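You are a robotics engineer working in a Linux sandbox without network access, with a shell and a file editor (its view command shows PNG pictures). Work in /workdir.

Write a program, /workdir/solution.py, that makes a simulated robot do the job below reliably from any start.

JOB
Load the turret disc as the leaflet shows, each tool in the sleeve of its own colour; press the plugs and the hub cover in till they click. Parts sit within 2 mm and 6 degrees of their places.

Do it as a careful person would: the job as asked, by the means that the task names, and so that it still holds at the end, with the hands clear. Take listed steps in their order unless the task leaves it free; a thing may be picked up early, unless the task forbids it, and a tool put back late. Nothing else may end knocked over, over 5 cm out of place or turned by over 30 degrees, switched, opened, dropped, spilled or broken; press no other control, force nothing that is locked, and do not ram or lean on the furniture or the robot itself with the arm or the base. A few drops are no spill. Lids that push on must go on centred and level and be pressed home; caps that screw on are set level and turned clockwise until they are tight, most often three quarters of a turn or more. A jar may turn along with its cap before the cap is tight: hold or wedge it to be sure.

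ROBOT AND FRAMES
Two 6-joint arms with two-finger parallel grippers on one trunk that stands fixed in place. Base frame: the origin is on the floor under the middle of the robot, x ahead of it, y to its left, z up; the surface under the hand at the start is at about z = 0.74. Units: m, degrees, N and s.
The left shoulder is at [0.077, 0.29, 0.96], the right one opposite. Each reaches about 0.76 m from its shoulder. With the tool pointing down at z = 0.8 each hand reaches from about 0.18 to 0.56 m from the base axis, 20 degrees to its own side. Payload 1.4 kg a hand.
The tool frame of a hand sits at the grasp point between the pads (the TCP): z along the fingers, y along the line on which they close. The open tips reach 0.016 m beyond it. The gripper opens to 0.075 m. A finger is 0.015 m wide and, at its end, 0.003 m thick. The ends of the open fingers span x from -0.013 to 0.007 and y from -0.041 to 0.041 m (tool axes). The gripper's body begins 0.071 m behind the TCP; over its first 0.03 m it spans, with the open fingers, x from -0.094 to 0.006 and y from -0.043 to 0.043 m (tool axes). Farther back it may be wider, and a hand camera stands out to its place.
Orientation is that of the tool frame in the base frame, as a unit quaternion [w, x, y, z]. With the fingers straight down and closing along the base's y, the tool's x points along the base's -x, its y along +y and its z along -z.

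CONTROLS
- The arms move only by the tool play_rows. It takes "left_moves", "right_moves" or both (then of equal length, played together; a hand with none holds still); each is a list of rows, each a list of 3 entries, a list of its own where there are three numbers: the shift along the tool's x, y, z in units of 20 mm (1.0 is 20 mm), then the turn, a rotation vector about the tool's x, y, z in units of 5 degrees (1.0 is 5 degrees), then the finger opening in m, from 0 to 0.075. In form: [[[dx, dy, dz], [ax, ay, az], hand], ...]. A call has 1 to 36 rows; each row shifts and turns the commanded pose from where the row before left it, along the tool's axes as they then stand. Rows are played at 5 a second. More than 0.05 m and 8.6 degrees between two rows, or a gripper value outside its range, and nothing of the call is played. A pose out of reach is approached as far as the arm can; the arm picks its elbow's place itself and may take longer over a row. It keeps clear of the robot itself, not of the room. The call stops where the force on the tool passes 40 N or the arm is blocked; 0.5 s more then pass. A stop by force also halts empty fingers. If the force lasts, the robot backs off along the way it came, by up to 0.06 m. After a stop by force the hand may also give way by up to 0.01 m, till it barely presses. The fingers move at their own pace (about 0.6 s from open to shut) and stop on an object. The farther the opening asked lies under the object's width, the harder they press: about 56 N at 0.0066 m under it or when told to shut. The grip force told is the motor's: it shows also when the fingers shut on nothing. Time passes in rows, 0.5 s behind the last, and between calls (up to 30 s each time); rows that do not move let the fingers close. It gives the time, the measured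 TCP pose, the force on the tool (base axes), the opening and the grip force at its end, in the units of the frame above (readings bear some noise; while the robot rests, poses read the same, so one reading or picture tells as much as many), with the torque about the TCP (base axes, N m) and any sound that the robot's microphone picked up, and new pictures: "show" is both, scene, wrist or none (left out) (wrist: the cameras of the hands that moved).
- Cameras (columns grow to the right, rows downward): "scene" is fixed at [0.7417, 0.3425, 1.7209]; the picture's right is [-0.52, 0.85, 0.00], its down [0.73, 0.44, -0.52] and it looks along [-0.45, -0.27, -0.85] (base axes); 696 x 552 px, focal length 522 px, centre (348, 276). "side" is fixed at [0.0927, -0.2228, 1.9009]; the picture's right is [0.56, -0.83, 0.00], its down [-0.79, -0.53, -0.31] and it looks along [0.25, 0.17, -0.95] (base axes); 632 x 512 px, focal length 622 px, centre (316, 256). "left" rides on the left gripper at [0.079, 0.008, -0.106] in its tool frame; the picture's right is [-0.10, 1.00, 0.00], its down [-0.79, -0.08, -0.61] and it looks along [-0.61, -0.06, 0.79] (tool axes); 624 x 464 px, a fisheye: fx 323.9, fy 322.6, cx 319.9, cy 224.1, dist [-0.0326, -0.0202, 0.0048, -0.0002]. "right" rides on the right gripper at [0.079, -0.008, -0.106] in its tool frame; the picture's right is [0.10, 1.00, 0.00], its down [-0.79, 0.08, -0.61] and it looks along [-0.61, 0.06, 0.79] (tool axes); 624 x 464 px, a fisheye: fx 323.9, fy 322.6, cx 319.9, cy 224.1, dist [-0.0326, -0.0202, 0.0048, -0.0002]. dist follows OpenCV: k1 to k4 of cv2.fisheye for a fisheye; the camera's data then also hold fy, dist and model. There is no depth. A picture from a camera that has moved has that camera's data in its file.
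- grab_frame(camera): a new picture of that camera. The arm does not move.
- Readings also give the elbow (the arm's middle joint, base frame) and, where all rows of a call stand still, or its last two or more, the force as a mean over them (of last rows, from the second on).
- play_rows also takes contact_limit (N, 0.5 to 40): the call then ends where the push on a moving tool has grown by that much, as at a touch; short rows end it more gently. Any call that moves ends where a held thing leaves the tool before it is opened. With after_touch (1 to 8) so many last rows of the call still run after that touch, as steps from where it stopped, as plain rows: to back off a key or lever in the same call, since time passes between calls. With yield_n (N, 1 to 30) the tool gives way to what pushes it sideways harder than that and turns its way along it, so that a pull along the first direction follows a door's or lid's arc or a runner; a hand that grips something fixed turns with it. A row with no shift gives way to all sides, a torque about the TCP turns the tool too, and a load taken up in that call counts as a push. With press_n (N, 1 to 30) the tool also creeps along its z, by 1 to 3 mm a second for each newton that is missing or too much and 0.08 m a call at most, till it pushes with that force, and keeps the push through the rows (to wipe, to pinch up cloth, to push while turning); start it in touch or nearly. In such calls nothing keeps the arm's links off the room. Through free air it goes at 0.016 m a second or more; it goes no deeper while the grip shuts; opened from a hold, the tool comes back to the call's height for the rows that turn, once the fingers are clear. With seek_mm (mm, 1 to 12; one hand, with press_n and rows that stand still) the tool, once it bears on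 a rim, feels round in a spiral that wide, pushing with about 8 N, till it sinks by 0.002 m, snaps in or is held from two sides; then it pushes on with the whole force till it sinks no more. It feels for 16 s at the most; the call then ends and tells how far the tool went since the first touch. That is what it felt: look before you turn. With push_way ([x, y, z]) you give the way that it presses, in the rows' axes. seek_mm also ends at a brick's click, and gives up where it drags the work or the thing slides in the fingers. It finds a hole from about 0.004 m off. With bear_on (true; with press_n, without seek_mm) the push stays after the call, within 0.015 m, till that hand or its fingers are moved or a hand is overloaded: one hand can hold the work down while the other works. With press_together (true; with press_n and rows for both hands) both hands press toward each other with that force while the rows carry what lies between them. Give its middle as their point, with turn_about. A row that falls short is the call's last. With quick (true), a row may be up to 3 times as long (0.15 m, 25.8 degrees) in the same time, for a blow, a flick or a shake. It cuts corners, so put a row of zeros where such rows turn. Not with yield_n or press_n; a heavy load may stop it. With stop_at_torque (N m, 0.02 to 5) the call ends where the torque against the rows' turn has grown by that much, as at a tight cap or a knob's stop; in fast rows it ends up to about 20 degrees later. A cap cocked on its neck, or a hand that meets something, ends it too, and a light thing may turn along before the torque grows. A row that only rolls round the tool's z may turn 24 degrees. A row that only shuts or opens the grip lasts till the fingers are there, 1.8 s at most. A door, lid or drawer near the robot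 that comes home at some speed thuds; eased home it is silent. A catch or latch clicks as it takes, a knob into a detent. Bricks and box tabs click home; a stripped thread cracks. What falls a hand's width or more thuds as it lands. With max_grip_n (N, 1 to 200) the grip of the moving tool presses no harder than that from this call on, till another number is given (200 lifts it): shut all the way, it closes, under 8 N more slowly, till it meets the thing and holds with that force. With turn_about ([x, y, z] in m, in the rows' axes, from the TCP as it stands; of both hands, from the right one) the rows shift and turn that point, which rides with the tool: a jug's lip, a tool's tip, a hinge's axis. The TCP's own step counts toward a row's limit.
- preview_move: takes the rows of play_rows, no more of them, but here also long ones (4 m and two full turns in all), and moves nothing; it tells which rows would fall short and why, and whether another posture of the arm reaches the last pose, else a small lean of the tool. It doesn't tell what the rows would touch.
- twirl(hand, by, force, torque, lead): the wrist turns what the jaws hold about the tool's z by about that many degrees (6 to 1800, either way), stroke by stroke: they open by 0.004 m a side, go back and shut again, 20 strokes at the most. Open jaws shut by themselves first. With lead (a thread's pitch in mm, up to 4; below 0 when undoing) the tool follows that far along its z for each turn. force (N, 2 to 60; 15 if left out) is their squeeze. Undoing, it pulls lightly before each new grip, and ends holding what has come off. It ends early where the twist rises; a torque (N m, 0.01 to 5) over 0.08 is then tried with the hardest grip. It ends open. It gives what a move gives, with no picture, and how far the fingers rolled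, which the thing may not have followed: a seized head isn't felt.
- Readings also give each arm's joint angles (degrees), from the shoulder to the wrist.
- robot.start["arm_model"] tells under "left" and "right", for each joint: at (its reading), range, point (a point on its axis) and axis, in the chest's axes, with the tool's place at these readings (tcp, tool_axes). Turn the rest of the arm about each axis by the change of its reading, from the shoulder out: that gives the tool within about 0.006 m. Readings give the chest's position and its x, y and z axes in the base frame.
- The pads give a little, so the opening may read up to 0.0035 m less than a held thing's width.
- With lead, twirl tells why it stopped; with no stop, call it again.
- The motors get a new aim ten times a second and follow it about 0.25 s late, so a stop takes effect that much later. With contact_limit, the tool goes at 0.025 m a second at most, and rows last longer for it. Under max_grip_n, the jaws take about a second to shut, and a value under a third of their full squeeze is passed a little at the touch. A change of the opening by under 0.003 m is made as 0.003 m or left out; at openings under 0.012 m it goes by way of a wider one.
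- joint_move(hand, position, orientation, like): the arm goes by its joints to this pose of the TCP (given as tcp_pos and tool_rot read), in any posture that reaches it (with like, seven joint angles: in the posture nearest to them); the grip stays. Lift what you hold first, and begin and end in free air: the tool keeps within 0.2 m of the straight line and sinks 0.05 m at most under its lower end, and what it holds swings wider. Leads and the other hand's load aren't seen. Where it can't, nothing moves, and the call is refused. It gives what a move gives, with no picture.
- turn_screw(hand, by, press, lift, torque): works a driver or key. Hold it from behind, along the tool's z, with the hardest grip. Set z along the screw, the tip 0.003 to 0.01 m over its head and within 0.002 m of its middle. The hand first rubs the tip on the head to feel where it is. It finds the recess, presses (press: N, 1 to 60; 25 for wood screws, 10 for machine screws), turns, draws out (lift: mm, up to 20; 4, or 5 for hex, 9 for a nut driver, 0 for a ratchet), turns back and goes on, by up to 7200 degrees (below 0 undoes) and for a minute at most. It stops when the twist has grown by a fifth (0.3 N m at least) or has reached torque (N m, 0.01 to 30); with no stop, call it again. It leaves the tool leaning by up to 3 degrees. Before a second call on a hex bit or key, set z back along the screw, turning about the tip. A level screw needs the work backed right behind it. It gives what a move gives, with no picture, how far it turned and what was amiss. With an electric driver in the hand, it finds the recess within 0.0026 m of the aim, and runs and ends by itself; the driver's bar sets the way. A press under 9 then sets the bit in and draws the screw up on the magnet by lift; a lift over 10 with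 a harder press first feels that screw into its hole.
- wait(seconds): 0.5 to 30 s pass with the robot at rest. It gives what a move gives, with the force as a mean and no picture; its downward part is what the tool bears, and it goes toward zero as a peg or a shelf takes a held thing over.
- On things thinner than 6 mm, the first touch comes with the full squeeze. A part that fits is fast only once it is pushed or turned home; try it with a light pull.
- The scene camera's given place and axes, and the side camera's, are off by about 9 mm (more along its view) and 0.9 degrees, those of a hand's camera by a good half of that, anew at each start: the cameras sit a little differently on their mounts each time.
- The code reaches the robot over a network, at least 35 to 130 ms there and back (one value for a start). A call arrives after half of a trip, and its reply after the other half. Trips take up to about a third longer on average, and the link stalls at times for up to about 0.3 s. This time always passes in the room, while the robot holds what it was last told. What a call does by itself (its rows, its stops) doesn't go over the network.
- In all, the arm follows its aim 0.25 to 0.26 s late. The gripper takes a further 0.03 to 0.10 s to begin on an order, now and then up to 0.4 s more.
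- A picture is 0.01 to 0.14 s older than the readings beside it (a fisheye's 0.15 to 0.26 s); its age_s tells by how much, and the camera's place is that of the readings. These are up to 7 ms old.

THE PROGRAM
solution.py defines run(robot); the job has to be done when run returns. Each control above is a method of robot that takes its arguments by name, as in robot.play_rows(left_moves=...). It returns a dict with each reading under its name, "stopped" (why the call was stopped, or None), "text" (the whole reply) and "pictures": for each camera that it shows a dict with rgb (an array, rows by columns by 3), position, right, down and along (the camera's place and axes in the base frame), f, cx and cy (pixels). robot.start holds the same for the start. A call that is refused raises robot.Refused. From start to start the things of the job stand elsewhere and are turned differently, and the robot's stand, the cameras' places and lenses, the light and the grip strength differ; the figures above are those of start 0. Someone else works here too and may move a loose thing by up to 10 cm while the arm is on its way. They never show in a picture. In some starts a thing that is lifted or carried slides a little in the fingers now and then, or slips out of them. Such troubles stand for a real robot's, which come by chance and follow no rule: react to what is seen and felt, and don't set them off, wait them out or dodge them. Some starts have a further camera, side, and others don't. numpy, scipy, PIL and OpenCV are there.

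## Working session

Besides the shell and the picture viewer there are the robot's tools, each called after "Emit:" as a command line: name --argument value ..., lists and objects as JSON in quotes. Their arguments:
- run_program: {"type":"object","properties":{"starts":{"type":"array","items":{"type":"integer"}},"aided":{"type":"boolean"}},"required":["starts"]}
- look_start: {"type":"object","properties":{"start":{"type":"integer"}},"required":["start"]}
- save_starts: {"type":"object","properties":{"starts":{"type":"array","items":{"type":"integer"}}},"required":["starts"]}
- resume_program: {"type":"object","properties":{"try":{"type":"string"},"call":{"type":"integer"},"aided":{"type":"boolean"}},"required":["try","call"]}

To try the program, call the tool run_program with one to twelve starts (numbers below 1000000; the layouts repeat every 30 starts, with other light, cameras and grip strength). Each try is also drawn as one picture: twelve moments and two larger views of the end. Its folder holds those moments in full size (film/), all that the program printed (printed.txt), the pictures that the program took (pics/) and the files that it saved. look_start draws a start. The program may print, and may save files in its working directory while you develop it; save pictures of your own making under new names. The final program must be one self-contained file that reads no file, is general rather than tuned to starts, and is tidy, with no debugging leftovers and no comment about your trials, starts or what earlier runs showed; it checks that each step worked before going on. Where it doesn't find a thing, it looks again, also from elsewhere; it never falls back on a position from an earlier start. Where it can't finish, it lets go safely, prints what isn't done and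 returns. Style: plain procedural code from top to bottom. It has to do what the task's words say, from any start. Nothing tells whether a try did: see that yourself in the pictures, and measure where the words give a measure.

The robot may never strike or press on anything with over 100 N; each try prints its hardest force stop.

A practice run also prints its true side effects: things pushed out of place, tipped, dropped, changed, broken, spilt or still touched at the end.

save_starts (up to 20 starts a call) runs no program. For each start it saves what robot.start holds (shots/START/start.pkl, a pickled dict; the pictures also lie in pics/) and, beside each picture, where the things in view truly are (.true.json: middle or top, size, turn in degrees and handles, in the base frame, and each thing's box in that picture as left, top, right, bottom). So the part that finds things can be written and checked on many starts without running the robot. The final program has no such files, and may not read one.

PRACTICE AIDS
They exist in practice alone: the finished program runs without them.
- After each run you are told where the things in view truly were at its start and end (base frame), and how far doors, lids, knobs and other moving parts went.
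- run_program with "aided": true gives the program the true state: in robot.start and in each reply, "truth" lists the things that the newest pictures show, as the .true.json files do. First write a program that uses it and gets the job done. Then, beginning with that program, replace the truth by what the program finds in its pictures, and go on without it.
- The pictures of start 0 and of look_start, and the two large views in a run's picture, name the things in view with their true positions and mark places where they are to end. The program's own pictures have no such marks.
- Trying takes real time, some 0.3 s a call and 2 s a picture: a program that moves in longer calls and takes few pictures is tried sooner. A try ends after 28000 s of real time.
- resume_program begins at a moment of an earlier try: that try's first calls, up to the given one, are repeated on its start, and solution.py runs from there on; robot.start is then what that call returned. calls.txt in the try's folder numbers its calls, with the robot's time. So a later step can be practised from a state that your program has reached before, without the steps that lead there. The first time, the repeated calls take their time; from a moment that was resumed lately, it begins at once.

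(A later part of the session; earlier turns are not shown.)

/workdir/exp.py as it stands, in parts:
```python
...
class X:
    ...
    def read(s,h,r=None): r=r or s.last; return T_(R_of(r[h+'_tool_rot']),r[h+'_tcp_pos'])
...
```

```bash
cd /workdir; cat src/e_calib.py src/f_find.py src/g_survey.py
```

```text
# ---------------------------------------------------------------- learning how far the arms are off

def make_view(arm, picture):
    if "lens" not in arm:
        arm["lens"] = make_lens(picture)
    view = dict(arm=arm, lens=arm["lens"], rgb=picture["rgb"], joints=arm["joints"], slack=arm["slack"], width=arm["width"])
    return place_view(view, tool_now(arm))


def place_view(view, tool):
    view.update(tool=tool, camera=tool @ camera_mount(view["arm"], view["arm"]["tune"]), hand=gripper(tool, view["width"]))
    return view


def balance(views):
    """Sets a camera's colour gains so that the table's wood has its usual colour."""
    table = np.stack(np.meshgrid(np.linspace(0.22, 0.6, 30), np.linspace(-0.5, 0.5, 60), [TABLE]), -1)[:, :, 0]
    rgb = np.concatenate([sample(view["rgb"], pixels(view, table)).reshape(-1, 3) for view in views]).astype(float)
    wood = rgb[(rgb[:, 0] > 1.35 * rgb[:, 2]) & (rgb[:, 0] > 1.08 * rgb[:, 1]) & (rgb[:, 0] > 60)]
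    ratios = np.median(wood / wood[:, 1:2], 0)
    views[0]["lens"]["gain"] = np.array(PALETTE["wood"][:3]) / ratios / np.median(wood[:, 1])


def whitener(information, shift, turn):
    """Turns a pose's error into standard deviations, allowing for this much error that no picture reveals."""
    spread = np.linalg.inv(information + np.eye(6)) + np.diag([shift] * 3 + [turn] * 3) ** 2
    return np.linalg.cholesky(np.linalg.inv(spread)).T


def note_disc(view, disc, result):
    """Keeps where the disc was seen from the camera."""
    view["arm"]["fixes"].append((view["joints"], view["slack"], inverse(disc["pose"]) @ view["camera"],
                                 whitener(result["information"], 0.0005, 0.1 * DEG)))


def note_fingers(views):
    """Finds the open fingers in the clearest of these pictures, and so where the camera sits on the hand."""
    trials = []
    for view in views:
        fingers = gripper(view["tool"], view["width"])[:2]
        for reach in (24, 12):
            result = fit(fingers, [dict(view, hand=view["hand"][2:])], [], [0.006] * 3 + [0.2 * DEG] * 3, reach, view["tool"])
        tool = fingers[0]["pose"] @ pose([0, -view["width"] / 2, 0])
        trials.append((result["share"], inverse(tool) @ view["camera"], whitener(result["information"], 0.0004, DEG)))
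    views[0]["arm"]["finger_fixes"] = [max(trials, key=lambda trial: trial[0])[1:]]


def calibrate(job):
    """Fits both arms' errors and the disc's place to all that has been noted."""
    size = len(TUNE_MEAN)

    def misfit(values):
        disc = pose([*values[-3:-1], TABLE]) @ spin(2, values[-1])
        parts = []
        for arm, tune in zip(job["arms"], values[:-3].reshape(2, size)):
            parts.append((tune - TUNE_MEAN) / TUNE_SPREAD)
            mount = camera_mount(arm, tune)
            if arm["fixes"]:
                joints, slack, seen, whiten = (np.array(x) for x in zip(*arm["fixes"]))
                errors = (whiten @ to_six(seen @ inverse(modelled_tool(arm, joints, slack, tune) @ mount) @ disc)[..., None])[..., 0]
                parts.append((errors / (1 + (errors ** 2).sum(1, keepdims=True) / 25) ** 0.35).ravel())
            parts += [whiten @ to_six(seen @ inverse(mount)) for seen, whiten in arm["finger_fixes"]]
        return np.concatenate(parts)

    disc = job["disc"]["pose"]
    first = np.concatenate([arm["tune"] for arm in job["arms"]] + [[*disc[:2, 3], heading(disc)]])
    values = least_squares(misfit, first, x_scale=np.r_[TUNE_SPREAD, TUNE_SPREAD, 0.01, 0.01, 0.01], max_nfev=15).x
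    for arm, tune in zip(job["arms"], values[:-3].reshape(2, size)):
        arm["tune"] = tune
    job["disc"]["pose"] = pose([*values[-3:-1], TABLE]) @ spin(2, values[-1])


def spot_disc(view):
    """Searches one picture for the disc; notes and returns it if it is there."""
    room = room_round(pose([0.4, 0, TABLE]))[:2]
    chart = make_chart([view], room[:1], (0.2, -0.4), (0.66, 0.4))
    for place in sweep(chart, SHAPES["disc"], raised(np.eye(4), TABLE), np.arange(-15, 16, 5) * DEG, 1):
        disc = make_thing("disc", place)
        for reach in (14, 6, 3):
            result = fit([disc], [view], room, [0.02] * 3 + [4 * DEG] * 3, reach, raised(disc["pose"], 0.06))
        if result["share"] > 0.5 and result["amount"] > 120:
            note_disc(view, disc, result)
            return disc


# ---------------------------------------------------------------- finding things

PARTS = ["cover"] + ["plug"] * 3 + ["holder"] * 5 + [colour + kind for kind in (" sleeve", " tool") for colour in SHANKS]


def everything(job):
    return job["fixtures"] + [job["disc"]] + job["parts"]


def is_over(thing, place):
    corners, local = thing["shape"]["corners"], carry(inverse(thing["pose"]), place)
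    return ((local > corners.min(0)) & (local < corners.max(0)))[..., :2].all(-1)


def sockets(job, kind):
    """The poses in which parts of this kind stand in their rack."""
    name, places = SOCKETS.get(kind, ("", []))
    return [rack["pose"] @ pose(np.array(at) / 1000) @ spin(2, np.pi) for rack in job["fixtures"] if rack["name"] == name for at in places]


def settle(thing, views, others, reach=10, blur=1.2):
    """Slides and turns a thing on its support till it suits the pictures, and rates it."""
    turn = 0.15 if thing["kind"] in ("holder", "rack", "leaflet") or slant(thing["pose"]) > 0.2 else 1e-4
    result = fit([thing], views, others, [0.01, 0.01, 1e-4, 1e-4, 1e-4, turn], reach, pose(carry(thing["pose"], thing["shape"]["middle"])), blur)
    colours, area = agreement(thing, views, others)
    thing.update(rating=colours + result["share"] * result["amount"] / (result["amount"] + 8), seen=area, colours=colours, share=result["share"])
    return thing


def find_fixtures(job, views):
    """Finds the two racks and the leaflet."""
    job["fixtures"] = room_round(job["disc"]["pose"])
    chart = make_chart(views, everything(job), *table_bounds(job), 0.006)
    for name, widest in (("tool rack", 90), ("holder rack", 90), ("leaflet", 40)):
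        places = sweep(chart, SHAPES[name], pose([0, 0, TABLE]), np.arange(-widest, widest, 5) * DEG, 3)
        found = [settle(make_thing(name, place), views, everything(job), 12, 1.5) for place in places]
        job["fixtures"] += [thing for thing in sorted(found, key=lambda thing: thing["rating"])[-1:] if thing["rating"] > 0.6]


def nearest_views(views, place, count):
    """The pictures that show a place best."""
    def worth(view):
        offset = place - view["camera"][:3, 3]
        far = trace(view["camera"][:3, 3], unit(offset)[None], view["hand"])[0][0]
        return is_valid(view, pixels(view, place)) * (0.3 + (far > 1)) / np.linalg.norm(offset)
    return [view for view in sorted(views, key=worth)[-count:] if worth(view) > 0]


def overlaps(a, b):
    return np.linalg.norm((carry(a["pose"], a["shape"]["middle"]) - carry(b["pose"], b["shape"]["middle"]))[:2]) < 0.022


def is_free_table(job, place):
    table, *rest = job["fixtures"]
    return is_over(table, place) and not any(is_over(thing, place) for thing in rest if thing["name"] != "platform") and (
        np.linalg.norm((place - job["disc"]["pose"][:3, 3])[:2]) > 0.11)


def best_fit(name, places, views, others):
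    return max((settle(make_thing(name, place), views, others) for place in places), key=lambda thing: thing["rating"])


def turned_round(place, angles):
    return place @ spin(2, np.array(angles) * DEG)


def find_parts(job, views, names, low, high, stances):
    """Searches a region for the named parts and adds those it finds; the names still missing are returned."""
    chart, candidates, names = make_chart(views, everything(job), low, high), [], list(names)
    for name in dict.fromkeys(names):
        places = [place for stance, turns in stances(name) for place in sweep(chart, SHAPES[name], raised(stance, TABLE), turns)
                  if is_free_table(job, place[:3, 3])][:names.count(name) + 2]
        for place in places + [p for p in sockets(job, name.split()[-1]) if (p[:2, 3] > low).all() and (p[:2, 3] < high).all()]:
            near, others = nearest_views(views, carry(place, SHAPES[name]["middle"]), 6), everything(job)
            if agreement(make_thing(name, place), near, others)[0] > -0.25:
                if name == "holder":
                    place = best_fit(name, turned_round(place, (0, 30, 60)), near, others)["pose"]
                candidates.append(best_fit(name, turned_round(place, (0, 90, 180, 270) if name == "holder" else [0]), near, others))
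    for thing in sorted(candidates, key=lambda thing: -thing["rating"]):
        if thing["name"] in names and thing["rating"] > 0.7 and thing["share"] > 0.5 and not any(overlaps(thing, part) for part in job["parts"]):
            job["parts"].append(thing)
            names.remove(thing["name"])
    job["candidates"] = candidates  #dev
    return names


def standing(name):
    return [(np.eye(4), np.arange(0, 90, 30) * DEG if name == "holder" else [0.0])]


# ---------------------------------------------------------------- looking round

PARKED = (45, 0.26, 1.02, 0, 0)
ROUND = ((48, 0.27, 1.0, 0, -4), (22, 0.26, 1.0, -12, -5), (-10, 0.25, 1.0, 0, -6), (-45, 0.28, 1.0, 0, -3), (-52, 0.43, 0.96, 20, 12),
         (-28, 0.42, 0.96, -35, 10), (-12, 0.42, 0.96, 5, 11), (15, 0.42, 0.96, 0, 10), (42, 0.42, 0.96, 0, 10))


def seen_in(arm, reply):
    return make_view(arm, reply["pictures"][arm["hand"]])


def look_round(job, stops):
    """Takes each hand's camera through these stops, while the other hand is parked."""
    views = []
    for arm in job["arms"]:
        views += [seen_in(arm, swing(job, arm, [joints_for(arm, round_foot(arm, *stop))], True)) for stop in stops]
        swing(job, arm, [joints_for(arm, round_foot(arm, *PARKED))])
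    return views


def first_look(job):
    views = [seen_in(arm, job["robot"].start) for arm in job["arms"]]
    for arm in job["arms"]:
        arm["opening"] = 0.075
        swing(job, arm, [joints_for(arm, round_foot(arm, *PARKED))])
    return views + look_round(job, ROUND)


def table_bounds(job):
    corners = carry(job["disc"]["pose"], SHAPES["table"]["corners"])
    return corners.min(0)[:2], corners.max(0)[:2]


def learn_room(job, views):
    """Calibrates the arms on the disc and finds what stands fixed; tells whether the disc was there."""
    for arm in job["arms"]:
        own = [view for view in views if view["arm"] is arm]
        balance(own)
        note_fingers(own[:4])
        arm["fixes"] = []
    discs = [disc for disc in map(spot_disc, views) if disc]
    if not all(arm["fixes"] for arm in job["arms"]):
        return False
    job["disc"] = discs[len(discs) // 2]
    calibrate(job)
    for view in views:
        place_view(view, modelled_tool(view["arm"], view["joints"], view["slack"], view["arm"]["tune"]))
    find_fixtures(job, views)
    return True


def find_all(job, views, names, low, high):
    """Searches for the bulky parts first, so that they are not taken for tools."""
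    tools = [name for name in names if name.endswith("tool")]
    bulky = [name for name in names if name not in tools]
    return [name for group in (bulky, tools) if group for name in find_parts(job, views, group, low, high, standing)]
```

```bash
cd /workdir; cat src/h_plan.py src/i_move.py src/j_look.py
```

```text
# ---------------------------------------------------------------- free room

CELL, MAP_CORNER, MAP_SIZE = 0.002, np.array([-0.4, -1.2]), (800, 1200)
MARGINS = (0.0, 0.002, 0.004, 0.007, 0.011, 0.017)


def relief(things):
    """Maps of the things' heights, widened by each of the margins."""
    heights = np.full(MAP_SIZE, TABLE, np.float32)
    for thing in things:
        for part in thing["shape"]["solids"] if thing["name"] != "table" else ():
            cells = (carry(thing["pose"], part["corners"])[:, :2] - MAP_CORNER) / CELL
            box = tuple(slice(int(a), int(b) + 2) for a, b in zip(cells.min(0), cells.max(0)))
            planes = part["planes"] @ inverse(thing["pose"])
            rise = np.where(np.abs(planes[:, 2]) < 1e-4, 1e-4, planes[:, 2])
            levels = -((np.moveaxis(np.mgrid[box], 0, -1) * CELL + MAP_CORNER) @ planes[:, :2].T + planes[:, 3]) / rise
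            top, bottom = levels[..., rise > 0].min(-1), levels[..., rise < 0].max(-1)
            heights[box] = np.maximum(heights[box], np.where(top > bottom, top, 0))
    discs = [np.hypot(*np.mgrid[-9:10, -9:10]) * CELL <= margin + CELL / 4 for margin in MARGINS]
    return np.stack([cv2.dilate(heights, disc.astype(np.uint8)) for disc in discs], -1)


def clearance(maps, points):
    """How many of the margins all these points keep."""
    cells = np.clip(np.nan_to_num((points[..., :2] - MAP_CORNER) / CELL + 0.5).astype(int), 0, np.array(MAP_SIZE) - 1)
    return (maps[cells[..., 0], cells[..., 1]] < points[..., 2:]).all(-2).sum(-1)


def skin(solids, spacing):
    """Points spread over the solids' surfaces."""
    points = [part["corners"] for part in solids]
    for corners in points[:]:
        for a, b, c in corners[ConvexHull(corners).simplices]:
            count = int(np.linalg.norm([b - a, c - a, c - b], axis=1).max() / spacing) + 1
            points.append([a + ((b - a) * i + (c - a) * j) / count for i in range(count + 1) for j in range(count + 1 - i)])
    points = np.concatenate(points)
    return points[np.unique(np.floor(points / spacing), axis=0, return_index=True)[1]]


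FINGER_SKIN = np.concatenate([FINGERS[1]["solids"][0]["corners"], skin(FINGERS[1]["solids"][:1], 0.005), skin(FINGERS[1]["solids"][1:], 0.009)])
PALM_SKIN = skin(PALM["solids"] + (block("dark", (0, 90), (-8, 8), (-134, -118)),), 0.013)
CAMERA_SKIN = skin([block("dark", (-20, 20), (-20, 20), (-30, 3))], 0.009)
WRIST_SKIN = carry(spin(1, np.pi / 2), skin([rod("dark", 62, -35, 98)], 0.02))


def hand_points(arm, q, tools, width):
    """Points all over the hand, its camera and the wrist, put a little low the farther they are from the fingertips."""
    fingers = [(FINGER_SKIN + [0, width / 2, 0]) * [1, side, 1] for side in (1, -1)]
    local = np.concatenate(fingers + [PALM_SKIN, carry(arm["mount"], CAMERA_SKIN)])
    doubt = 0.0005 + 0.035 * np.hypot(local[:, 0], local[:, 2] - 0.013)
    return np.concatenate([carry(tools, local) - doubt[:, None] * UP, carry(joint_frames(arm, q)[4], WRIST_SKIN) - 0.01 * UP], -2)


def leaning_readings(arm, tools):
    """Joint readings for these poses, each leaned outward as far as is needed to keep the joints in range."""
    x, y, _ = (tools[:, :3, 3] - arm["base"]).T
    about = pose(tools[:, :3, 3]) @ spin(2, np.arctan2(y, x))
    q = readings_for(arm, about[:, None] @ spin(1, -np.arange(0, 50, 0.25) * DEG) @ (inverse(about) @ tools)[:, None])
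    fits = joint_room(arm, q) > DEG
    return np.where(fits.any(1)[:, None], q[np.arange(len(q)), fits.argmax(1)], np.nan)


# ---------------------------------------------------------------- choosing grasps

LEANS, FACINGS = np.arange(-28, 63, 6) * DEG, np.arange(24) * 15 * DEG
PAD = np.array([0.0, 0.0, 0.011])
# How high on a part the fingertips end, how wide it is there, and how deep it goes into its seat (mm).
HOLDS = {"cover": (13, 54, 8), "plug": (17, 22, 12), "holder": (43, 44, 36), "sleeve": (27.5, 32, 26), "white tool": (57, 28, 37),
         "orange tool": (57, 28, 37), "green tool": (48, 14, 37), "red tool": (48, 10, 37), "blue tool": (50, 12, 37)}
GAPS = (0.008, 0.0045)
TIGHTNESS = np.array([np.inf, 16, 8, 3, 1, 0.3, 0])


def hold_of(part):
    return np.array(HOLDS.get(part["name"]) or HOLDS[part["kind"]]) / 1000


def lift_of(part):
    """How far a part must rise to be free of the table or of a bore."""
    return 0.012 + (hold_of(part)[2] if part["pose"][2, 3] > TABLE + 0.002 else 0)


def grasps(part):
    """Tool poses in the part's axes, by lean and facing."""
    tools = tool_pose((0, 0, 0), FACINGS, LEANS[:, None]) @ pose(-PAD)
    return raised(tools, hold_of(part)[0] - carry(tools, FINGERS[1]["solids"][0]["corners"])[..., 2].min(-1))


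def trouble(job, maps, part, place, gap, lift, care):
    """By arm, lean and facing, how awkward it is to hold the part at this place with the fingers so far open and to rise from there."""
    tools, costs = place @ grasps(part), []
    for arm in job["arms"]:
        q = readings_for(arm, tools)
        room = np.minimum(joint_room(arm, q), joint_room(arm, readings_for(arm, raised(tools, lift))))
        fits = room > 3 * DEG
        level = np.zeros(room.shape, int)
        level[fits] = clearance(maps, hand_points(arm, q[fits], tools[fits], hold_of(part)[1] + 2 * gap))
        lean = np.arccos(-tools[..., 2, 2])
        posture = care * (lean / (22 * DEG)) ** 2 + (q[..., 4] / (40 * DEG)) ** 2 + (q[..., 5] / (130 * DEG)) ** 2 + np.exp(-room / (4 * DEG))
        costs.append(np.where(fits, TIGHTNESS[level] + posture + 0.02 * (LEANS[:, None] / DEG - 12) ** 2 / 20, np.inf))
    return np.array(costs)


def pairings(part, here, there):
    """Adds the costs at both ends of a carry, by arm, lean, facing and the turn given to the part on the way."""
    index = np.arange(len(FACINGS))
    total = here[..., None] + there[..., (index[:, None] + index) % len(index)]
    return total + np.where((index % 6 > 0) & (part["kind"] == "holder"), np.inf, 0)[:, None]


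def cheapest(job, part, total, goal, gaps):
    arm, lean, facing, turn = np.unravel_index(total.argmin(), total.shape)
    return dict(cost=total.min(), part=part, arm=job["arms"][arm], grasp=grasps(part)[lean, facing], gap=gaps[arm, lean, facing],
                goal=goal @ spin(2, FACINGS[turn]), staged=False, choice=(arm, lean, facing))


def picking_costs(job, maps, part):
    """The costs of taking a part from where it is, and the finger gaps that go with them."""
    costs = np.array([trouble(job, maps, part, part["pose"], gap, lift_of(part), 0.3) + k for k, gap in enumerate(GAPS)])
    return costs.min(0) + part.get("refused", 0), np.array(GAPS)[costs.argmin(0)]


def free_spots(job, maps, count):
    """Roomy places on the table, spread out and best near the robot."""
    free = (maps[..., 0] < TABLE + 0.001) & is_over(job["fixtures"][0], np.dstack([*np.mgrid[:MAP_SIZE[0], :MAP_SIZE[1]], 0 * maps[..., 0]]) * CELL + [*MAP_CORNER, 0])
    room = cv2.distanceTransform(free.astype(np.uint8), cv2.DIST_L2, 5)[::5, ::5] * CELL
    places = np.dstack([*np.mgrid[:MAP_SIZE[0]:5, :MAP_SIZE[1]:5], 0 * room]) * CELL + [*MAP_CORNER, TABLE]
    worth = np.where(room > 0.032, np.minimum(room, 0.07) - 0.15 * np.linalg.norm(places - job["disc"]["pose"][:3, 3] + [0.1, 0, 0], axis=2), -9)
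    spots = []
    while len(spots) < count and worth.max() > -9:
        spots.append(places[np.unravel_index(worth.argmax(), worth.shape)])
        worth[np.linalg.norm(places - spots[-1], axis=2) < 0.05] = -9
    return [pose(spot) for spot in spots]


def plan_carry(job, part, seat):
    """The best way to bring a part to its seat: at once or, where that is much easier, by way of a free spot on the table."""
    maps = relief([thing for thing in everything(job) if thing is not part])
    here, gaps = picking_costs(job, maps, part)
    there = trouble(job, maps, part, seat, GAPS[1], hold_of(part)[2] + 0.015, 1.5 if part["kind"] in ("plug", "cover") else 1)
    turns = 1 if part["kind"] == "holder" else len(FACINGS)
    best = cheapest(job, part, pairings(part, here, there)[..., :turns], seat, gaps)
    detour = 15 if hold_of(part)[1] < 0.015 else 3
    for spot in free_spots(job, maps, 14) if best["cost"] > here.min() + there.min() + detour + 1 or np.isinf(best["cost"]) else ():
        midway = trouble(job, maps, part, spot, GAPS[0], 0.012, 0.3)
        onward = [pairings(part, np.roll(midway, -k, -1), there)[..., :turns].min() for k in range(len(FACINGS))]
        best = min(best, dict(cheapest(job, part, pairings(part, here, midway) + onward + detour, spot, gaps), staged=True), key=lambda plan: plan["cost"])
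    return best


# ---------------------------------------------------------------- getting about

RISES = np.arange(0, 0.3, 0.02)
LOWEST_CRUISE = TABLE + 0.1


def others(job, *things):
    return [thing for thing in everything(job) if not any(thing is each for each in things)]


def cruise_room(arm, maps, q):
    """How many margins the hand and its load keep, with height to spare, at these joint readings."""
    tools = modelled_tool(arm, q, 0, arm["tune"])
    points = [hand_points(arm, q, tools, max(arm["width"], arm["opening"]))]
    if arm["held"]:
        points.append(carry(tools @ arm["grip"], arm["held"]["shape"]["corners"]))
    return clearance(maps, np.concatenate(points, -2) - 0.015 * UP)


def column(arm, maps, tool):
    """Joint readings from a pose straight up as far as the arm goes, and the index from which the hand is clear of all things."""
    q = leaning_readings(arm, raised(tool, RISES))
    q = q[:np.r_[np.isnan(q[:, 0]), True].argmax()] if not np.isnan(q[0, 0]) else arm["joints"][None]
    return q, min(len(q) - 1, np.r_[cruise_room(arm, maps, q) == len(MARGINS), True].argmax())


def drawn_in(arm, q):
    """Joint readings that hold the hand high and near the arm's foot, in the same direction as these."""
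    return joints_for(arm, round_foot(arm, arm["side"] * q[0] / DEG, 0.3, 1.04, 0, 10))


def travel(job, arm, tool, picture=False):
    """Takes the hand straight up, then across by the lowest clear way, to a clear height over a pose."""
    make_way(job, arm)
    maps = np.maximum(relief(others(job, arm["held"])), LOWEST_CRUISE)
    up, first = column(arm, maps, tool_now(arm))
    arm.update(nudge=np.eye(4), trail=np.zeros(6), parked=False)
    down, last = column(arm, maps, tool)
    ways = [(up[:first + k + 1], [], down[last:last + k + 1][::-1]) for k in range(8)]
    ways += [(up[:first + 3], [drawn_in(arm, up[0]), drawn_in(arm, down[0])], down[last:last + 3][::-1])]

    def room(way):
        stops = [way[0][-1], *way[1], way[2][0]]
        return cruise_room(arm, maps, np.concatenate([np.linspace(a, b, 30)[1:-1] for a, b in zip(stops[:-1], stops[1:])])).min()

    rise, across, sink = next((way for way in ways if room(way) == len(MARGINS)), None) or max(ways[::-1], key=room)
    note("travel", arm["hand"], len(rise), len(across), len(sink), room((rise, across, sink)))  #dev
    if len(rise) > 1:
        swing(job, arm, rise[1:], pace=0.6)
    return swing(job, arm, [*across, *sink], picture)


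def park(job, arm):
    if not arm["parked"]:
        travel(job, arm, round_foot(arm, *PARKED))
        arm["parked"] = True


def make_way(job, arm):
    park(job, job["arms"][arm is job["arms"][0]])


def glide(job, arm, tool, picture=False, pace=0.4):
    """Moves the tool straight to a pose, allowing for how the arm trails its command."""
    start = tool_now(arm)
    shift, turn = tool[:3, 3] - start[:3, 3], to_six(inverse(start) @ tool)[3:]
    share = np.linspace(0, 1, 2 + int(np.linalg.norm(shift) / 0.012))[1:, None]
    tools = pose(share * shift) @ start @ from_six(share * np.r_[0, 0, 0, turn])
    return swing(job, arm, leaning_readings(arm, tools) + arm["trail"], picture, pace)


def miss(arm, tool, point):
    """How far a point that rides with the tool is from where it would be at this pose."""
    return carry(tool_now(arm), point) - carry(tool, point)


def steer(job, arm, tool, point=PAD, within=0.0006):
    """Corrects, in free air, what is left between the tool and a pose near by."""
    for _ in range(3):
        arm["trail"] = arm["command"] - arm["joints"]
        if np.linalg.norm(miss(arm, tool, point) * [1, 1, within / 0.0015]) < within:
            break
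        glide(job, arm, tool)


def push(job, arm, places, force, picture=False):
    """Bears straight down on the held part with a force, while aiming it at these poses in turn."""
    offsets = push_offsets(arm, arm["joints"], carry(forward(arm, arm["joints"]), arm["grip"][:3, 3]))
    return swing(job, arm, readings_for(arm, np.array(places) @ inverse(arm["grip"])) + force * offsets, picture, 0.35)


def is_allowed(job, arm, tool, opening):
    """Asks the robot whether it lets the hand come down to a pose."""
    if tool[0, 3] > 0.3:
        return True
    make_way(job, arm)
    q = leaning_readings(arm, raised(pose([-0.001, 0, 0]) @ tool, np.array([0.04, -0.001])))
    path = np.concatenate([np.linspace(arm["command"], q[0], 7)[1:], q[1:]])
    return not np.isnan(path).any() and f" {len(path)} (row" not in job["robot"].preview_move(**rows_along(arm, path, opening))["text"]


# ---------------------------------------------------------------- looking closely

def fitted(things, view, scene, spread, reach, frame):
    """How the things would have to move as one body to suit a picture, and how well they then do."""
    copies = [dict(thing) for thing in things]
    result = fit(copies, [view], scene, spread, reach, frame)
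    return copies[0]["pose"] @ inverse(things[0]["pose"]), result


def observe(job, arm, reply):
    """Corrects the hand's pose by the known things in a reply's picture, and returns the view."""
    view, held = seen_in(arm, reply), arm["held"]
    at_disc = np.linalg.norm((view["tool"] - job["disc"]["pose"])[:2, 3]) < 0.115
    marks = [job["disc"]] + [part for part in job["parts"] if part is not held and (part["done"] or not at_disc)]
    marks += [thing for thing in job["fixtures"] if thing["kind"] == "rack" and not at_disc]
    if held:
        held["pose"] = view["tool"] @ arm["grip"]
    move, result = fitted(marks, view, others(job, *marks), [0.002] * 3 + [0.4 * DEG] * 3, 9, pose(view["tool"][:3, 3]))
    note("  observe", mm(carry(inverse(move), view["tool"][:3, 3]) - view["tool"][:3, 3]), deg(to_six(move)[3:]), "%.2f %.0f" % (result["share"], result["amount"]))  #dev
    if result["share"] > 0.3:
        arm["nudge"] = inverse(move) @ arm["nudge"]
    return keep_view(job, place_view(view, tool_now(arm)))  #dev
    return place_view(view, tool_now(arm))


def confirm(job, part, view):
    """Refits a loose part to a picture; tells whether it is there, as far as the picture shows its place."""
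    trial = settle(dict(part), [view], others(job, part), 12, 0.9)
    note("  confirm", mm((trial["pose"] - part["pose"])[:3, 3]), "%.2f %.2f seen %.2f" % (trial["colours"], trial["share"], trial["seen"]))  #dev
    if trial["rating"] > 0.7 and trial["share"] > 0.45:
        part["pose"] = trial["pose"]
        return True
    return agreement(part, [view], others(job, part))[1] < 0.2


def squared(grip, nominal):
    """The pads centre a part and square it, but leave it free to slide and to pivot between them."""
    shift = to_six(pose(-PAD) @ grip @ inverse(nominal) @ pose(PAD))
    return pose(PAD) @ from_six(shift * [1, 0, 1, 0, 1, 0]) @ pose(-PAD) @ nominal


def check_grip(job, arm, view):
    """Measures how the part sits in the fingers; tells whether it is still there."""
    part = arm["held"]
    if arm["width"] < hold_of(part)[1] / 2:
        return False
    frame, trials = view["tool"] @ pose(PAD), []
    for slide, pivot, reach in ((0.0012, 1.5, 6), (0.006, 8, 24)):
        trial = dict(part, pose=view["tool"] @ arm["taken"])
        for width in (reach, 4):
            result = fit([trial], [view], others(job, part), [slide, 0.0004, slide, 0.4 * DEG, pivot * DEG, 0.4 * DEG], width, frame)
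        trials.append((result["share"] - 0.1 * len(trials), trial["pose"]))
        if result["share"] > 0.7:
            break
    share, part["pose"] = max(trials, key=lambda trial: trial[0])
    arm["grip"] = inverse(view["tool"]) @ part["pose"]
    d = to_six(pose(-PAD) @ arm["grip"] @ inverse(arm["taken"]) @ pose(PAD)); note("  grip", mm(d[:3]), deg(d[3:]), ["%.2f" % t[0] for t in trials])  #dev
    return True


def search(job, name, place):
    """Looks for a part that is not where it was thought to be: first round that place, then everywhere."""
    for count in (4, len(job["views"])):
        views = []
        for old in sorted(nearest_views(job["views"], place, count) if count == 4 else job["views"], key=lambda view: view["arm"]["hand"]):
            old["arm"]["opening"] = 0.075
            views.append(observe(job, old["arm"], travel(job, old["arm"], old["tool"], True)))
        low, high = (place[:2] - 0.16, place[:2] + 0.16) if count == 4 else table_bounds(job)
        if not find_all(job, views, [name], low, high):
            return True
    return False


def lose(job, part):
    note("LOST", part["name"])  #dev
    job["parts"] = [each for each in job["parts"] if each is not part]
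    search(job, part["name"], part["pose"][:3, 3])
```

```bash
cd /workdir; cat src/k_handle.py src/l_job.py dev.py rp.py lib.py sub.py
```

```text
# ---------------------------------------------------------------- taking and setting down

def refuse(plan):
    """Rules a plan's grasp out for as long as the part stays where it is."""
    plan["part"].setdefault("refused", np.zeros((2, len(LEANS), len(FACINGS))))[plan["choice"]] = np.inf


def opening_for(part, gap):
    return min(0.075, hold_of(part)[1] + 2 * gap)


def over_top(part, grasp):
    """How far the hand must rise from a grasp for the fingertips to pass over the part."""
    tips = carry(part["pose"] @ grasp, FINGERS[1]["solids"][0]["corners"])
    return carry(part["pose"], part["shape"]["corners"])[:, 2].max() - tips[:, 2].min() + 0.008


def pick(job, plan):
    """Takes the planned part and lifts it free; tells whether that worked."""
    arm, part, grasp = plan["arm"], plan["part"], plan["grasp"]
    arm["opening"] = arm["opening"] if arm["opening"] > opening_for(part, plan["gap"]) else opening_for(part, plan["gap"])
    there = confirm(job, part, observe(job, arm, travel(job, arm, raised(part["pose"] @ grasp, over_top(part, grasp)), True)))
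    arm["opening"] = opening_for(part, plan["gap"])
    if not there or not confirm(job, part, observe(job, arm, glide(job, arm, raised(part["pose"] @ grasp, over_top(part, grasp)), True))):
        lose(job, part)
        return False
    tool = part["pose"] @ grasp
    steer(job, arm, raised(tool, over_top(part, grasp)), within=0.0015)
    glide(job, arm, raised(tool, 0.002), pace=0.3)
    note("  down", mm(miss(arm, tool, PAD)))  #dev
    if np.linalg.norm(miss(arm, tool, PAD)) > 0.007:
        refuse(plan)
        return False
    steer(job, arm, tool, within=0.0012)
    set_opening(job, arm, 0)
    note("  shut", mm(miss(arm, tool, PAD)), "width %.1f" % (arm["width"] * 1000))  #dev
    if abs(arm["width"] + 0.001 - hold_of(part)[1]) > 0.005:
        set_opening(job, arm, opening_for(part, plan["gap"]))
        refuse(plan)
        return False
    arm["taken"] = arm["grip"] = squared(inverse(tool_now(arm)) @ part["pose"], inverse(grasp))
    arm["held"] = part
    part.pop("refused", None)
    glide(job, arm, raised(tool_now(arm), lift_of(part)), pace=0.3)
    return True


def held_pose(arm):
    return tool_now(arm) @ arm["grip"]


def let_go(job, arm, place):
    """Opens the hand with the part at this pose and draws back; returns a view of the part."""
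    part, tool = arm["held"], place @ inverse(arm["grip"])
    arm["trail"] = np.zeros(6)
    glide(job, arm, tool)
    set_opening(job, arm, opening_for(part, GAPS[1]))
    arm["held"], part["pose"] = None, place
    return observe(job, arm, glide(job, arm, raised(tool, over_top(part, inverse(arm["grip"])) + 0.01), True, 0.3))


def bring(job, arm, place):
    """Carries the held part to a pose; tells whether it is still in the hand there."""
    if not check_grip(job, arm, observe(job, arm, travel(job, arm, place @ inverse(arm["grip"]), True))):
        return False
    glide(job, arm, raised(place, 0.003) @ inverse(arm["grip"]))
    arm["trail"] = arm["command"] - arm["joints"]
    return check_grip(job, arm, observe(job, arm, glide(job, arm, place @ inverse(arm["grip"]), True)))


def drop_out(job, arm):
    """Forgets a part that has left the hand, and looks for it."""
    part, arm["held"] = arm["held"], None
    set_opening(job, arm, 0.075)
    lose(job, part)


def set_down(job, arm, place):
    """Stands the held part on a free spot of the table."""
    part = arm["held"]
    if not bring(job, arm, raised(place, 0.005)):
        return drop_out(job, arm)
    steer(job, arm, raised(place, 0.005) @ inverse(arm["grip"]), arm["grip"][:3, 3], 0.0015)
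    glide(job, arm, raised(place, -0.004) @ inverse(arm["grip"]), pace=0.15)
    if not confirm(job, part, let_go(job, arm, pose([*held_pose(arm)[:2, 3], TABLE], place[:3, :3]))):
        lose(job, part)


# ---------------------------------------------------------------- putting in

HOVER = 0.004
PROBES = np.r_[np.zeros((2, 3)), 0.001 * ring(4), np.zeros((1, 3)), 0.0018 * ring(5, 0.6)]


def above(arm, goal):
    """Where the held part's foot is from its goal."""
    return (held_pose(arm) - goal)[:3, 3]


def find_bore(job, arm, goal):
    """Dips the held part at its bore till its foot is in; tells whether it is."""
    depth, bias = hold_of(arm["held"])[2], np.zeros(3)
    for probe in PROBES:
        rim = pose(bias + probe + depth * UP) @ goal
        steer(job, arm, raised(rim, HOVER) @ inverse(arm["grip"]), arm["grip"][:3, 3])
        before = above(arm, rim)  #dev
        glide(job, arm, raised(rim, -0.01) @ inverse(arm["grip"]), pace=0.15)
        note("  dip", mm(before), mm(above(arm, goal) - depth * UP))  #dev
        if above(arm, goal)[2] < depth - 0.0035:
            return True
        touch = held_pose(arm)
        push(job, arm, [pose(touch[:3, 3], goal[:3, :3])], 10)
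        note("  push", mm(above(arm, goal) - depth * UP))  #dev
        if above(arm, goal)[2] < depth - 0.0045:
            return True
        view = observe(job, arm, push(job, arm, [pose(touch[:3, 3], goal[:3, :3])], 4, True))
        if not check_grip(job, arm, view):
            return False
        note("  seen", mm(above(arm, goal) - depth * UP))  #dev
        if above(arm, goal)[2] < depth - 0.003:
            return True
        bias = np.clip(bias - 0.5 * (above(arm, goal) - probe) * [1, 1, 0], -0.002, 0.002)
        glide(job, arm, raised(rim, HOVER + 0.003) @ inverse(arm["grip"]))
    return False


def slide_home(job, arm, goal):
    """Lowers a part that is in its bore; where it sticks, it is rocked and twisted under a light push."""
    depth = hold_of(arm["held"])[2]
    glide(job, arm, raised(goal, -0.005) @ inverse(arm["grip"]), pace=0.25)
    for size in (1, 1.7, 2.5):
        note("  slide", mm(above(arm, goal)))  #dev
        if above(arm, goal)[2] < 0.002:
            break
        middle = pose([0, 0, (depth - above(arm, goal)[2]) / 2])
        turns = np.c_[np.zeros((9, 3)), np.r_[ring(8) * 1.5 + ring(8)[:, 1:2] * 3 * UP, [[0, 0, 0]]] * size * DEG]
        push(job, arm, raised(goal, above(arm, goal)[2] - 0.002) @ middle @ from_six(turns) @ inverse(middle), 3 + 3 * size)
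        glide(job, arm, raised(goal, -0.005) @ inverse(arm["grip"]), pace=0.25)


def press_home(job, arm, goal):
    """Presses the held part harder and harder till it clicks."""
    for force in (14, 22, 30, 38):
        if not job["clicked"]:
            push(job, arm, [goal], force)
            note("  press", force, mm(above(arm, goal)), job["clicked"])  #dev


def is_seated(job, part, view, goal):
    """Measures a part that was let go in its bore."""
    for reach, spread in ((16, 0.006), (4, 0.002)):
        result = fit([part], [view], others(job, part), [0.0005, 0.0005, spread, 0.5 * DEG, 0.5 * DEG, 3 * DEG if part["kind"] == "holder" else 1e-4], reach)
    off = to_six(inverse(goal) @ part["pose"])
    note("  seated?", mm(off[:3]), deg(off[3:]), "%.2f" % result["share"], "%.2f" % agreement(part, [view], others(job, part))[0])  #dev
    return result["share"] > 0.45 and abs(off[2]) < 0.002 and np.linalg.norm(off[:2]) < 0.002 and np.abs(off[3:]).max() < 5 * DEG


def put_in(job, arm, goal):
    """Puts the held part in its seat and lets go of it; tells whether it is home."""
    part = arm["held"]
    job["clicked"] = False
    if not bring(job, arm, raised(goal, hold_of(part)[2] + HOVER)):
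        drop_out(job, arm)
        return False
    if not find_bore(job, arm, goal):
        raise RuntimeError("no bore")
    if part["kind"] in ("plug", "cover"):
        press_home(job, arm, goal)
    else:
        slide_home(job, arm, goal)
    view = let_go(job, arm, raised(goal, 0 if job["clicked"] else max(0, above(arm, goal)[2])))
    return is_seated(job, part, view, goal)


# ---------------------------------------------------------------- the job

# The leaflet's steps, with the stations counted from 0; within each step the far stations come first.
STEPS = ([("cover", None)] + [("plug", station) for station in (5, 2, 7)] + [("holder", station) for station in (4, 3, 1, 6, 0)]
         + [(LABELS[station] + " sleeve", station) for station in (4, 3, 1, 6, 0)]
         + [(LABELS[station] + " tool", station) for station in (4, 6, 3, 0, 1)])
SEAT_HEIGHTS = dict(plug=-0.012, holder=-0.036, sleeve=0.008, tool=0.007)


def seat_of(job, name, station):
    if name == "cover":
        return raised(job["disc"]["pose"], 0.052)
    return raised(job["disc"]["pose"] @ STATIONS[station], SEAT_HEIGHTS[name.split()[-1]])


def choose_plan(job, name, seat):
    """The best plan that the robot allows for any loose part of this name, or None."""
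    for _ in range(40):
        plans = [plan_carry(job, part, seat) for part in job["parts"] if part["name"] == name and not part["done"]]
        plan = min(plans, key=lambda plan: plan["cost"], default=None)
        if not plan or np.isinf(plan["cost"]):
            return None
        if all(is_allowed(job, plan["arm"], place @ plan["grasp"], opening_for(plan["part"], plan["gap"])) for place in (plan["part"]["pose"], plan["goal"])):
            return plan
        note("  not allowed", describe(plan))  #dev
        refuse(plan)


def do_step(job, name, station):
    """Brings a part of this name home at a station; tells whether it is."""
    for _ in range(8):
        plan = choose_plan(job, name, seat_of(job, name, station))
        if not plan:
            return False
        note("PLAN", name, station, describe(plan))  #dev
        if not pick(job, plan):
            continue
        if plan["staged"]:
            set_down(job, plan["arm"], plan["goal"])
        elif put_in(job, plan["arm"], plan["goal"]):
            plan["part"].update(done=True, pose=plan["goal"])
            return True
    return False


def survey(robot):
    job = dict(robot=robot, arms=[start_arm(robot.start, hand) for hand in HANDS], clicked=False, parts=[])
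    job["views"] = first_look(job)
    learn_room(job, job["views"])
    missing = find_all(job, job["views"], PARTS, *table_bounds(job))
    note("missing", missing)  #dev
    return job


def run(robot):
    job = survey(robot)
    for name, station in STEPS:
        if not do_step(job, name, station):
            print("Not done:", name, station)
    for arm in job["arms"]:
        park(job, arm)
"""dev driver: exec'd after lib"""
from lib import *
import lib, os
STATE=dict(job=None,t0=time.time(),views=None,aided=None)
def mm(v): return '('+' '.join('%.1f'%(x*1000) for x in v)+')'
def deg(v): return '['+' '.join('%.1f'%(x/DEG) for x in v)+']'
def note(*a):
    j=STATE['job']; print(('%4d'%j['robot'].n) if j else '   -',*a,flush=True)
def note_reply(job,arm,r):
    STATE['job']=job; STATE['reply']=r; e=extra(r)
    e=' | '.join(x for x in e.split(' | ') if not x.startswith(('pictures','picture','played','force, mean','left','right')) or 'reach' in x or 'short' in x)
    if r['stopped'] or 'heard' in e or 'reach' in r['text'] or 'short' in r['text']: note('    !',r['stopped'],e[:230])
def keep_view(job,view):
    if STATE['views'] is not None: STATE['views'].append(dict(view,n=job['robot'].n,things=[dict(t) for t in everything(job)],live=everything(job),truth=STATE['reply'].get('truth')))
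    return view
def describe(p):
    a=p['arm']; T=p['part']['pose']@p['grasp']; q0=readings_for(a,T)/DEG; q1=readings_for(a,p['goal']@p['grasp'])/DEG
    return '%s c%.1f lean%d j456 %d,%d,%d>%d,%d,%d gap%.0f at %s%s'%(a['hand'],p['cost'],round(LEANS[p['choice'][1]]/DEG),*q0[3:],*q1[3:],p['gap']*1000,mm(p['part']['pose'][:3,3]),' STAGED '+mm(p['goal'][:2,3]) if p['staged'] else '')
for _n in ('mm','deg','note','note_reply','keep_view','describe'): setattr(lib,_n,globals()[_n])
def save_job(job,path):
    j={k:v for k,v in job.items() if k not in('robot','candidates')}; j['n']=job['robot'].n
    keep=[v.pop('rgb',None) for v in job['views']]
    pickle.dump(j,open(path,'wb'))
    for v,k in zip(job['views'],keep): v['rgb']=k
def load_job(path,robot):
    job=pickle.load(open(path,'rb')); job['robot']=robot; robot.n=job.pop('n'); STATE['job']=job
    for t in everything(job): t['shape']=SHAPES[t['name']]
    return job
def drive(robot,resume=None,upto=99):
    """resume=(checkpoint file, step index)"""
    step=lib.do_step; count=[0]
    def do_step(job,name,station):
        k=count[0]; count[0]+=1
        if resume and k<resume[1] or k>=upto: return True
        if not isinstance(robot,Replay): save_job(job,'ck%02d.pkl'%k)
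        note('STEP',k,name,station,'sim %.0f real %.0f cpu %.0f'%(STATE.get('reply',{}).get('time',0),time.time()-STATE['t0'],time.process_time()))
        return step(job,name,station)
    lib.do_step=do_step
    if resume: lib.survey=lambda r: load_job(resume[0],r)
    try: lib.run(robot)
    except EOFError: pass
    except Exception:
        import traceback; traceback.print_exc(file=sys.stdout)
    note('END sim %.0f real %.0f cpu %.0f'%(STATE.get('reply',{}).get('time',0),time.time()-STATE['t0'],time.process_time()))
def live(robot,**kw):
    sys.stdout=open('out.txt','w',buffering=1); drive(Log(robot),**kw)
class Replay:
    """plays back a log; n0 = call count at which the log began"""
    def __init__(s,run,n0=0,stop=10**9):
        s.f=open('/workdir/runs/%s/log.pkl'%run,'rb'); s.start=s.next()[2]; s.n=n0; s.at=n0; s.stop=stop; s.Refused=KeyError
    def next(s,decode=True):
        n,kw,r=pickle.load(s.f)
        for p in r['pictures'].values() if decode else (): p['rgb']=cv2.imdecode(p.pop('png'),cv2.IMREAD_COLOR)
        return n,kw,r
    def __getattr__(s,name):
        def f(**kw):
            if s.n>=s.stop: raise EOFError
            while s.at<s.n: s.next(False); s.at+=1
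            n,k,r=s.next(); s.n+=1; s.at+=1
            if n!=name or k.get('show')!=kw.get('show'): print('REPLAY DIVERGED',s.n); raise EOFError
            return r
        return f
"""python rp.py run step [stopcall] : replays a logged run from a checkpoint"""
from dev import *
import dev
def rp(run,k,stop=10**9,upto=99,n0=0,quiet=False):
    import importlib
    STATE['views']=[]; saved=(lib.do_step,lib.survey); out=sys.stdout
    if quiet: sys.stdout=open('/dev/null','w')
    drive(Replay(run,n0,stop),resume=('/workdir/runs/%s/ck%02d.pkl'%(run,k),k) if k>=0 else None,upto=upto)
    lib.do_step,lib.survey=saved; sys.stdout=out
    return STATE['views']
if __name__=='__main__': rp(sys.argv[1],*map(int,sys.argv[2:]))
import sys,glob,json,pickle,time
sys.path.insert(0,'/workdir')
from rb import load, Log, extra
from plot import grid, panel
for _f in sorted(glob.glob('/workdir/src/[a-z]_*.py')): exec(compile(open(_f).read(),_f,'exec'))
np.set_printoptions(precision=3,suppress=True,linewidth=200)
TNAME={'tool holder':'holder','spotting drill':'red tool','twist drill':'blue tool','reamer':'green tool','countersink':'white tool','bar stop':'orange tool','blanking plug':'plug'}
def truth(s):
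    out=[]
    for t in json.load(open('/workdir/shots/%d/pics/000_scene.true.json'%(s%30)))['things']:
        n=TNAME.get(t['name'],t['name'].replace(' reducing',''))
        out.append(dict(make_thing(n,pose([*t['centre'][:2],t['foot_top_z'][0]])@spin(2,t['yaw']*DEG)),tilt=t['tilt']))
    return out
def overlay(view,things,S=2,box=None,cols=None,gain=1.0):
    """draws class borders of the model on the picture (turned upright); box in picture px"""
    x0,y0,x1,y1=box or (0,0,624,464)
    at=np.stack(np.meshgrid((np.arange((x1-x0)*S)+0.5)/S-0.5+x0,(np.arange((y1-y0)*S)+0.5)/S-0.5+y0),-1)
    im=np.clip(cv2.remap(view['rgb'],at.astype(np.float32),None,cv2.INTER_CUBIC)*gain,0,255).astype(np.uint8)
    for t in things:
        f=t['shape']; P=carry(t['pose'],f['points']); eye=view['camera'][:3,3]
        fr=np.einsum('nkc,nc->nk',f['faces']@t['pose'][:3,:3].T,eye-P)>0
        m=(fr[:,0]!=fr[:,1])|(fr.all(1)&((f['faces'][:,0]*f['faces'][:,1]).sum(1)<0.9)); P=P[m]
        d,_,_=trace(eye,unit(P-eye),things); P=P[d>np.linalg.norm(P-eye,axis=1)-0.0006]
        for u in (pixels(view,P)-[x0,y0]+0.5)*S-0.5:
            if abs(u).max()<5000: cv2.circle(im,tuple(np.round(u*16).astype(int)),12,(0,255,255) if t['name'] in('finger','palm') else (255,0,255),-1,cv2.LINE_AA,4)
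    return im[::-1,::-1].copy()
def label(im,t): cv2.putText(im,str(t),(3,12),0,0.42,(255,255,0)); return im
def showfit(view,things,others,S=3,pad=25,gain=1.0,box=None):
    """green: matched edge found; magenta: model point unmatched"""
    P=np.concatenate([pixels(view,carry(t['pose'],t['shape']['corners'])) for t in things]) if box is None else None
    x0,y0,x1,y1=box or (max(0,int(P[:,0].min()-pad)),max(0,int(P[:,1].min()-pad)),min(624,int(P[:,0].max()+pad)),min(464,int(P[:,1].max()+pad)))
    if x1-x0<4 or y1-y0<4: return np.zeros((20,20,3),np.uint8)
    im=np.clip(cv2.resize(view['rgb'][y0:y1,x0:x1],None,fx=S,fy=S,interpolation=cv2.INTER_CUBIC)*gain,0,255).astype(np.uint8)
    f=find_edges(view,things,[t for t in others+view['hand'] if not any(t is u for u in things)],3)
    if f:
        p,a,w,off,sc=f; near=(sc*np.exp(-0.5*(off/0.8)**2)).sum(1)
        for u,n in zip((pixels(view,p)-[x0,y0]+0.5)*S-0.5,near): cv2.circle(im,tuple(np.round(u*16).astype(int)),14,(0,255,0) if n>0.2 else (255,0,255),-1,cv2.LINE_AA,4)
    return im[::-1,::-1].copy()
def replay(run):
    """job with views from a logged run (uncalibrated)"""
    L=load('/workdir/runs/'+run); st=L[0][2]
    if 'arm_model' not in st: raise Exception('resumed run')
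    job=dict(arms=[start_arm(st,h) for h in HANDS],views=[])
    for i,(n,kw,r) in enumerate(L):
        if 'left_tcp_pos' not in r: continue
        for a in job['arms']:
            if i: take_readings(a,r)
            if a['hand'] in r['pictures']: job['views'].append(dict(make_view(a,r['pictures'][a['hand']]),i=i))
    for a in job['arms']:
        vs=[v for v in job['views'] if v['arm'] is a]; balance(vs)
    return job
def replace_views(job):
    for v in job['views']: place_view(v,modelled_tool(v['arm'],v['joints'],v['slack'],v['arm']['tune']))
def fix_errors(job):
    for a in job['arms']:
        for q,s,seen,wh in a['fixes']:
            e=to_six(seen@inverse(modelled_tool(a,q,s,a['tune'])@camera_mount(a,a['tune']))@job['disc']['pose']); yield a['hand'][0],np.r_[e[:3]*1000,e[3:]/DEG],np.linalg.norm(wh@e)

def calibrated(run):
    job=replay(run); V=job['views']
    for a in job['arms']: note_fingers([v for v in V if v['arm'] is a][:4])
    for v in V:
        d=spot_disc(v)
        if d: job['disc']=d
    calibrate(job); replace_views(job); return job
def aligned_truth(job,s):
    T=truth(s); A=[];B=[]
    for p in job['parts']:
        c=[t for t in T if t['name']==p['name']]
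        if c:
            t=min(c,key=lambda t:np.linalg.norm(t['pose'][:2,3]-p['pose'][:2,3]))
            if np.linalg.norm(t['pose'][:2,3]-p['pose'][:2,3])<0.03: A.append(t['pose'][:2,3]);B.append(p['pose'][:2,3])
    A=np.array(A);B=np.array(B); a=(A-A.mean(0))@[1,1j]; b=(B-B.mean(0))@[1,1j]; th=np.angle((b*a.conj()).sum())
    M=pose([*B.mean(0),0])@spin(2,th)@pose([*-A.mean(0),0])
    return [dict(t,pose=M@t['pose']) for t in T]
def sub(p,a,b):
    p='/workdir/'+p if '/' in p or p.endswith('.py') else __import__('glob').glob('/workdir/src/%s_*.py'%p)[0]
    s=open(p).read(); assert s.count(a)>=1,(p,a); open(p,'w').write(s.replace(a,b))
```

```bash
cd /workdir; cat > build.sh <<'E'
#!/bin/bash
# concatenates the production pieces
cd /workdir
{ [ -f src/head.txt ] && cat src/head.txt; cat src/[a-z]_*.py; } | grep -v '#dev$' > ${1:-solution.py}
python -c "import ast,sys; ast.parse(open('${1:-solution.py}').read())" && wc -l ${1:-solution.py}
E
chmod +x build.sh; cat solution.py; ./build.sh v/sol_test.py; ls runs | tail -12; ls runs/025_start0 | head -40; cat rb.py; cat t28.py
```

```text
import sys; sys.path.insert(0,'/workdir')
import dev
def run(robot):
    dev.live(robot)
1396 v/sol_test.py
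021_start0
022_start0
022_start1
023_start0
024_start2
024_start8
025_start0
025_start1
025_start2
025_start3
025_start4
025_start8
calls.txt
ck00.pkl
ck01.pkl
ck02.pkl
ck03.pkl
ck04.pkl
ck05.pkl
ck06.pkl
ck07.pkl
ck08.pkl
ck09.pkl
ck10.pkl
ck11.pkl
ck12.pkl
ck13.pkl
ck14.pkl
ck15.pkl
ck16.pkl
ck17.pkl
ck18.pkl
film
film.png
log.pkl
out.txt
pics
printed.txt
solution.py
import numpy as np, os, sys, time, pickle
from scipy.spatial.transform import Rotation as Rot
np.set_printoptions(precision=4,suppress=True,linewidth=200)
def R_of(q): return Rot.from_quat([q[1],q[2],q[3],q[0]]).as_matrix()
DOWN=np.diag([-1.,1.,-1.])
def Rz(d): return Rot.from_euler('z',d,degrees=True).as_matrix()
def Ry(d): return Rot.from_euler('y',d,degrees=True).as_matrix()
def Rx(d): return Rot.from_euler('x',d,degrees=True).as_matrix()
def rows_to(p0,R0,p1,R1,w,step=0.03,ang=7):
    rv=Rot.from_matrix(R0.T@R1).as_rotvec()
    n=int(max(1,np.ceil(np.linalg.norm(p1-p0)/step),np.ceil(np.degrees(np.linalg.norm(rv))/ang)))
    rows=[];R=R0
    for i in range(n):
        rows.append([list(R.T@(p1-p0)/n/0.02),list(np.degrees(rv)/n/5),w]); R=R@Rot.from_rotvec(rv/n).as_matrix()
    return rows
STD=('time','chest','left_','right_','left joints','right joints')
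def extra(r): return ' | '.join(l for l in r['text'].split('\n') if not l.startswith(STD))
class Log:
    def __init__(s,robot):
        s.r=robot; s.start=robot.start; s.Refused=robot.Refused; s.f=open('log.pkl','wb'); s.n=0; s.dump('start',{},robot.start)
    def dump(s,name,kw,r):
        import cv2
        q=dict(r); q['pictures']={c:{**{k:v for k,v in p.items() if k!='rgb'},'png':cv2.imencode('.png',p['rgb'])[1]} for c,p in r.get('pictures',{}).items()}
        pickle.dump((name,kw,q),s.f); s.f.flush()
    def __getattr__(s,name):
        def f(**kw):
            r=getattr(s.r,name)(**kw); s.n+=1; s.dump(name,kw,r); return r
        return f
def load(path):
    import cv2
    out=[]
    with open(path+'/log.pkl','rb') as f:
        while True:
            try: n,kw,r=pickle.load(f)
            except EOFError: break
            for p in r['pictures'].values(): p['rgb']=cv2.imdecode(p.pop('png'),cv2.IMREAD_COLOR)
            out.append((n,kw,r))
    return out
class Arms:
    def __init__(s,robot):
        s.r=robot; st=robot.start
        s.cmd={h:(np.array(st[h+'_tcp_pos']),R_of(st[h+'_tool_rot'])) for h in('left','right')}
        s.w={h:min(0.075,st[h+'_width']) for h in s.cmd}
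    def go(s,h,p,R=None,w=None,show='none',still=2,step=0.03,quiet=False,**kw):
        p=np.array(p,float); R=s.cmd[h][1] if R is None else R; w=s.w[h] if w is None else w
        rows=rows_to(*s.cmd[h],p,R,w,step)
        r=s.r.play_rows(**{h+'_moves':rows+[[[0,0,0],[0,0,0],w]]*still},show=show,**kw)
        s.cmd[h]=(p,R); s.w[h]=w
        if not quiet: s.say(h,r)
        return r
    def say(s,h,r):
        p,R=s.cmd[h]
        print(s.r.n,h,p,'err',np.round((np.array(r[h+'_tcp_pos'])-p)*1000,1),np.round(np.degrees(Rot.from_matrix(R_of(r[h+'_tool_rot'])@R.T).as_rotvec()),2),r[h+'_force'],r[h+'_width'],r[h+'_gripper_force'],r['stopped'],r['time'],extra(r))
from rp import *
def calls(run,n0=0):
    f=open('/workdir/runs/%s/log.pkl'%run,'rb'); n=n0-1
    while True:
        try: x=pickle.load(f)
        except EOFError: return
        n+=1; yield (n,*x)
if __name__=='__main__':
  for n,nm,kw,r in calls('024_start8'):
    if 37<=n<=44: print(n,r['right_force'],r['right_tcp_pos'],[(t['name'],t['centre'],t['foot_top_z']) for t in r.get('truth',{}).get('things',[]) if 'cover' in t['name']] if isinstance(r.get('truth'),dict) else [(t['name'],t['centre'],t['foot_top_z']) for t in r.get('truth') or [] if 'cover' in t['name']], len(r.get('truth') or []))
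    if n>44: break
  V=rp('024_start8',3,168,quiet=True)
  grid([overlay(v,[t for t in v['things'] if t['name'] in ('plug','platform')]+v['hand'],1,None,gain=1.5) for v in V[-2:]],2)
```

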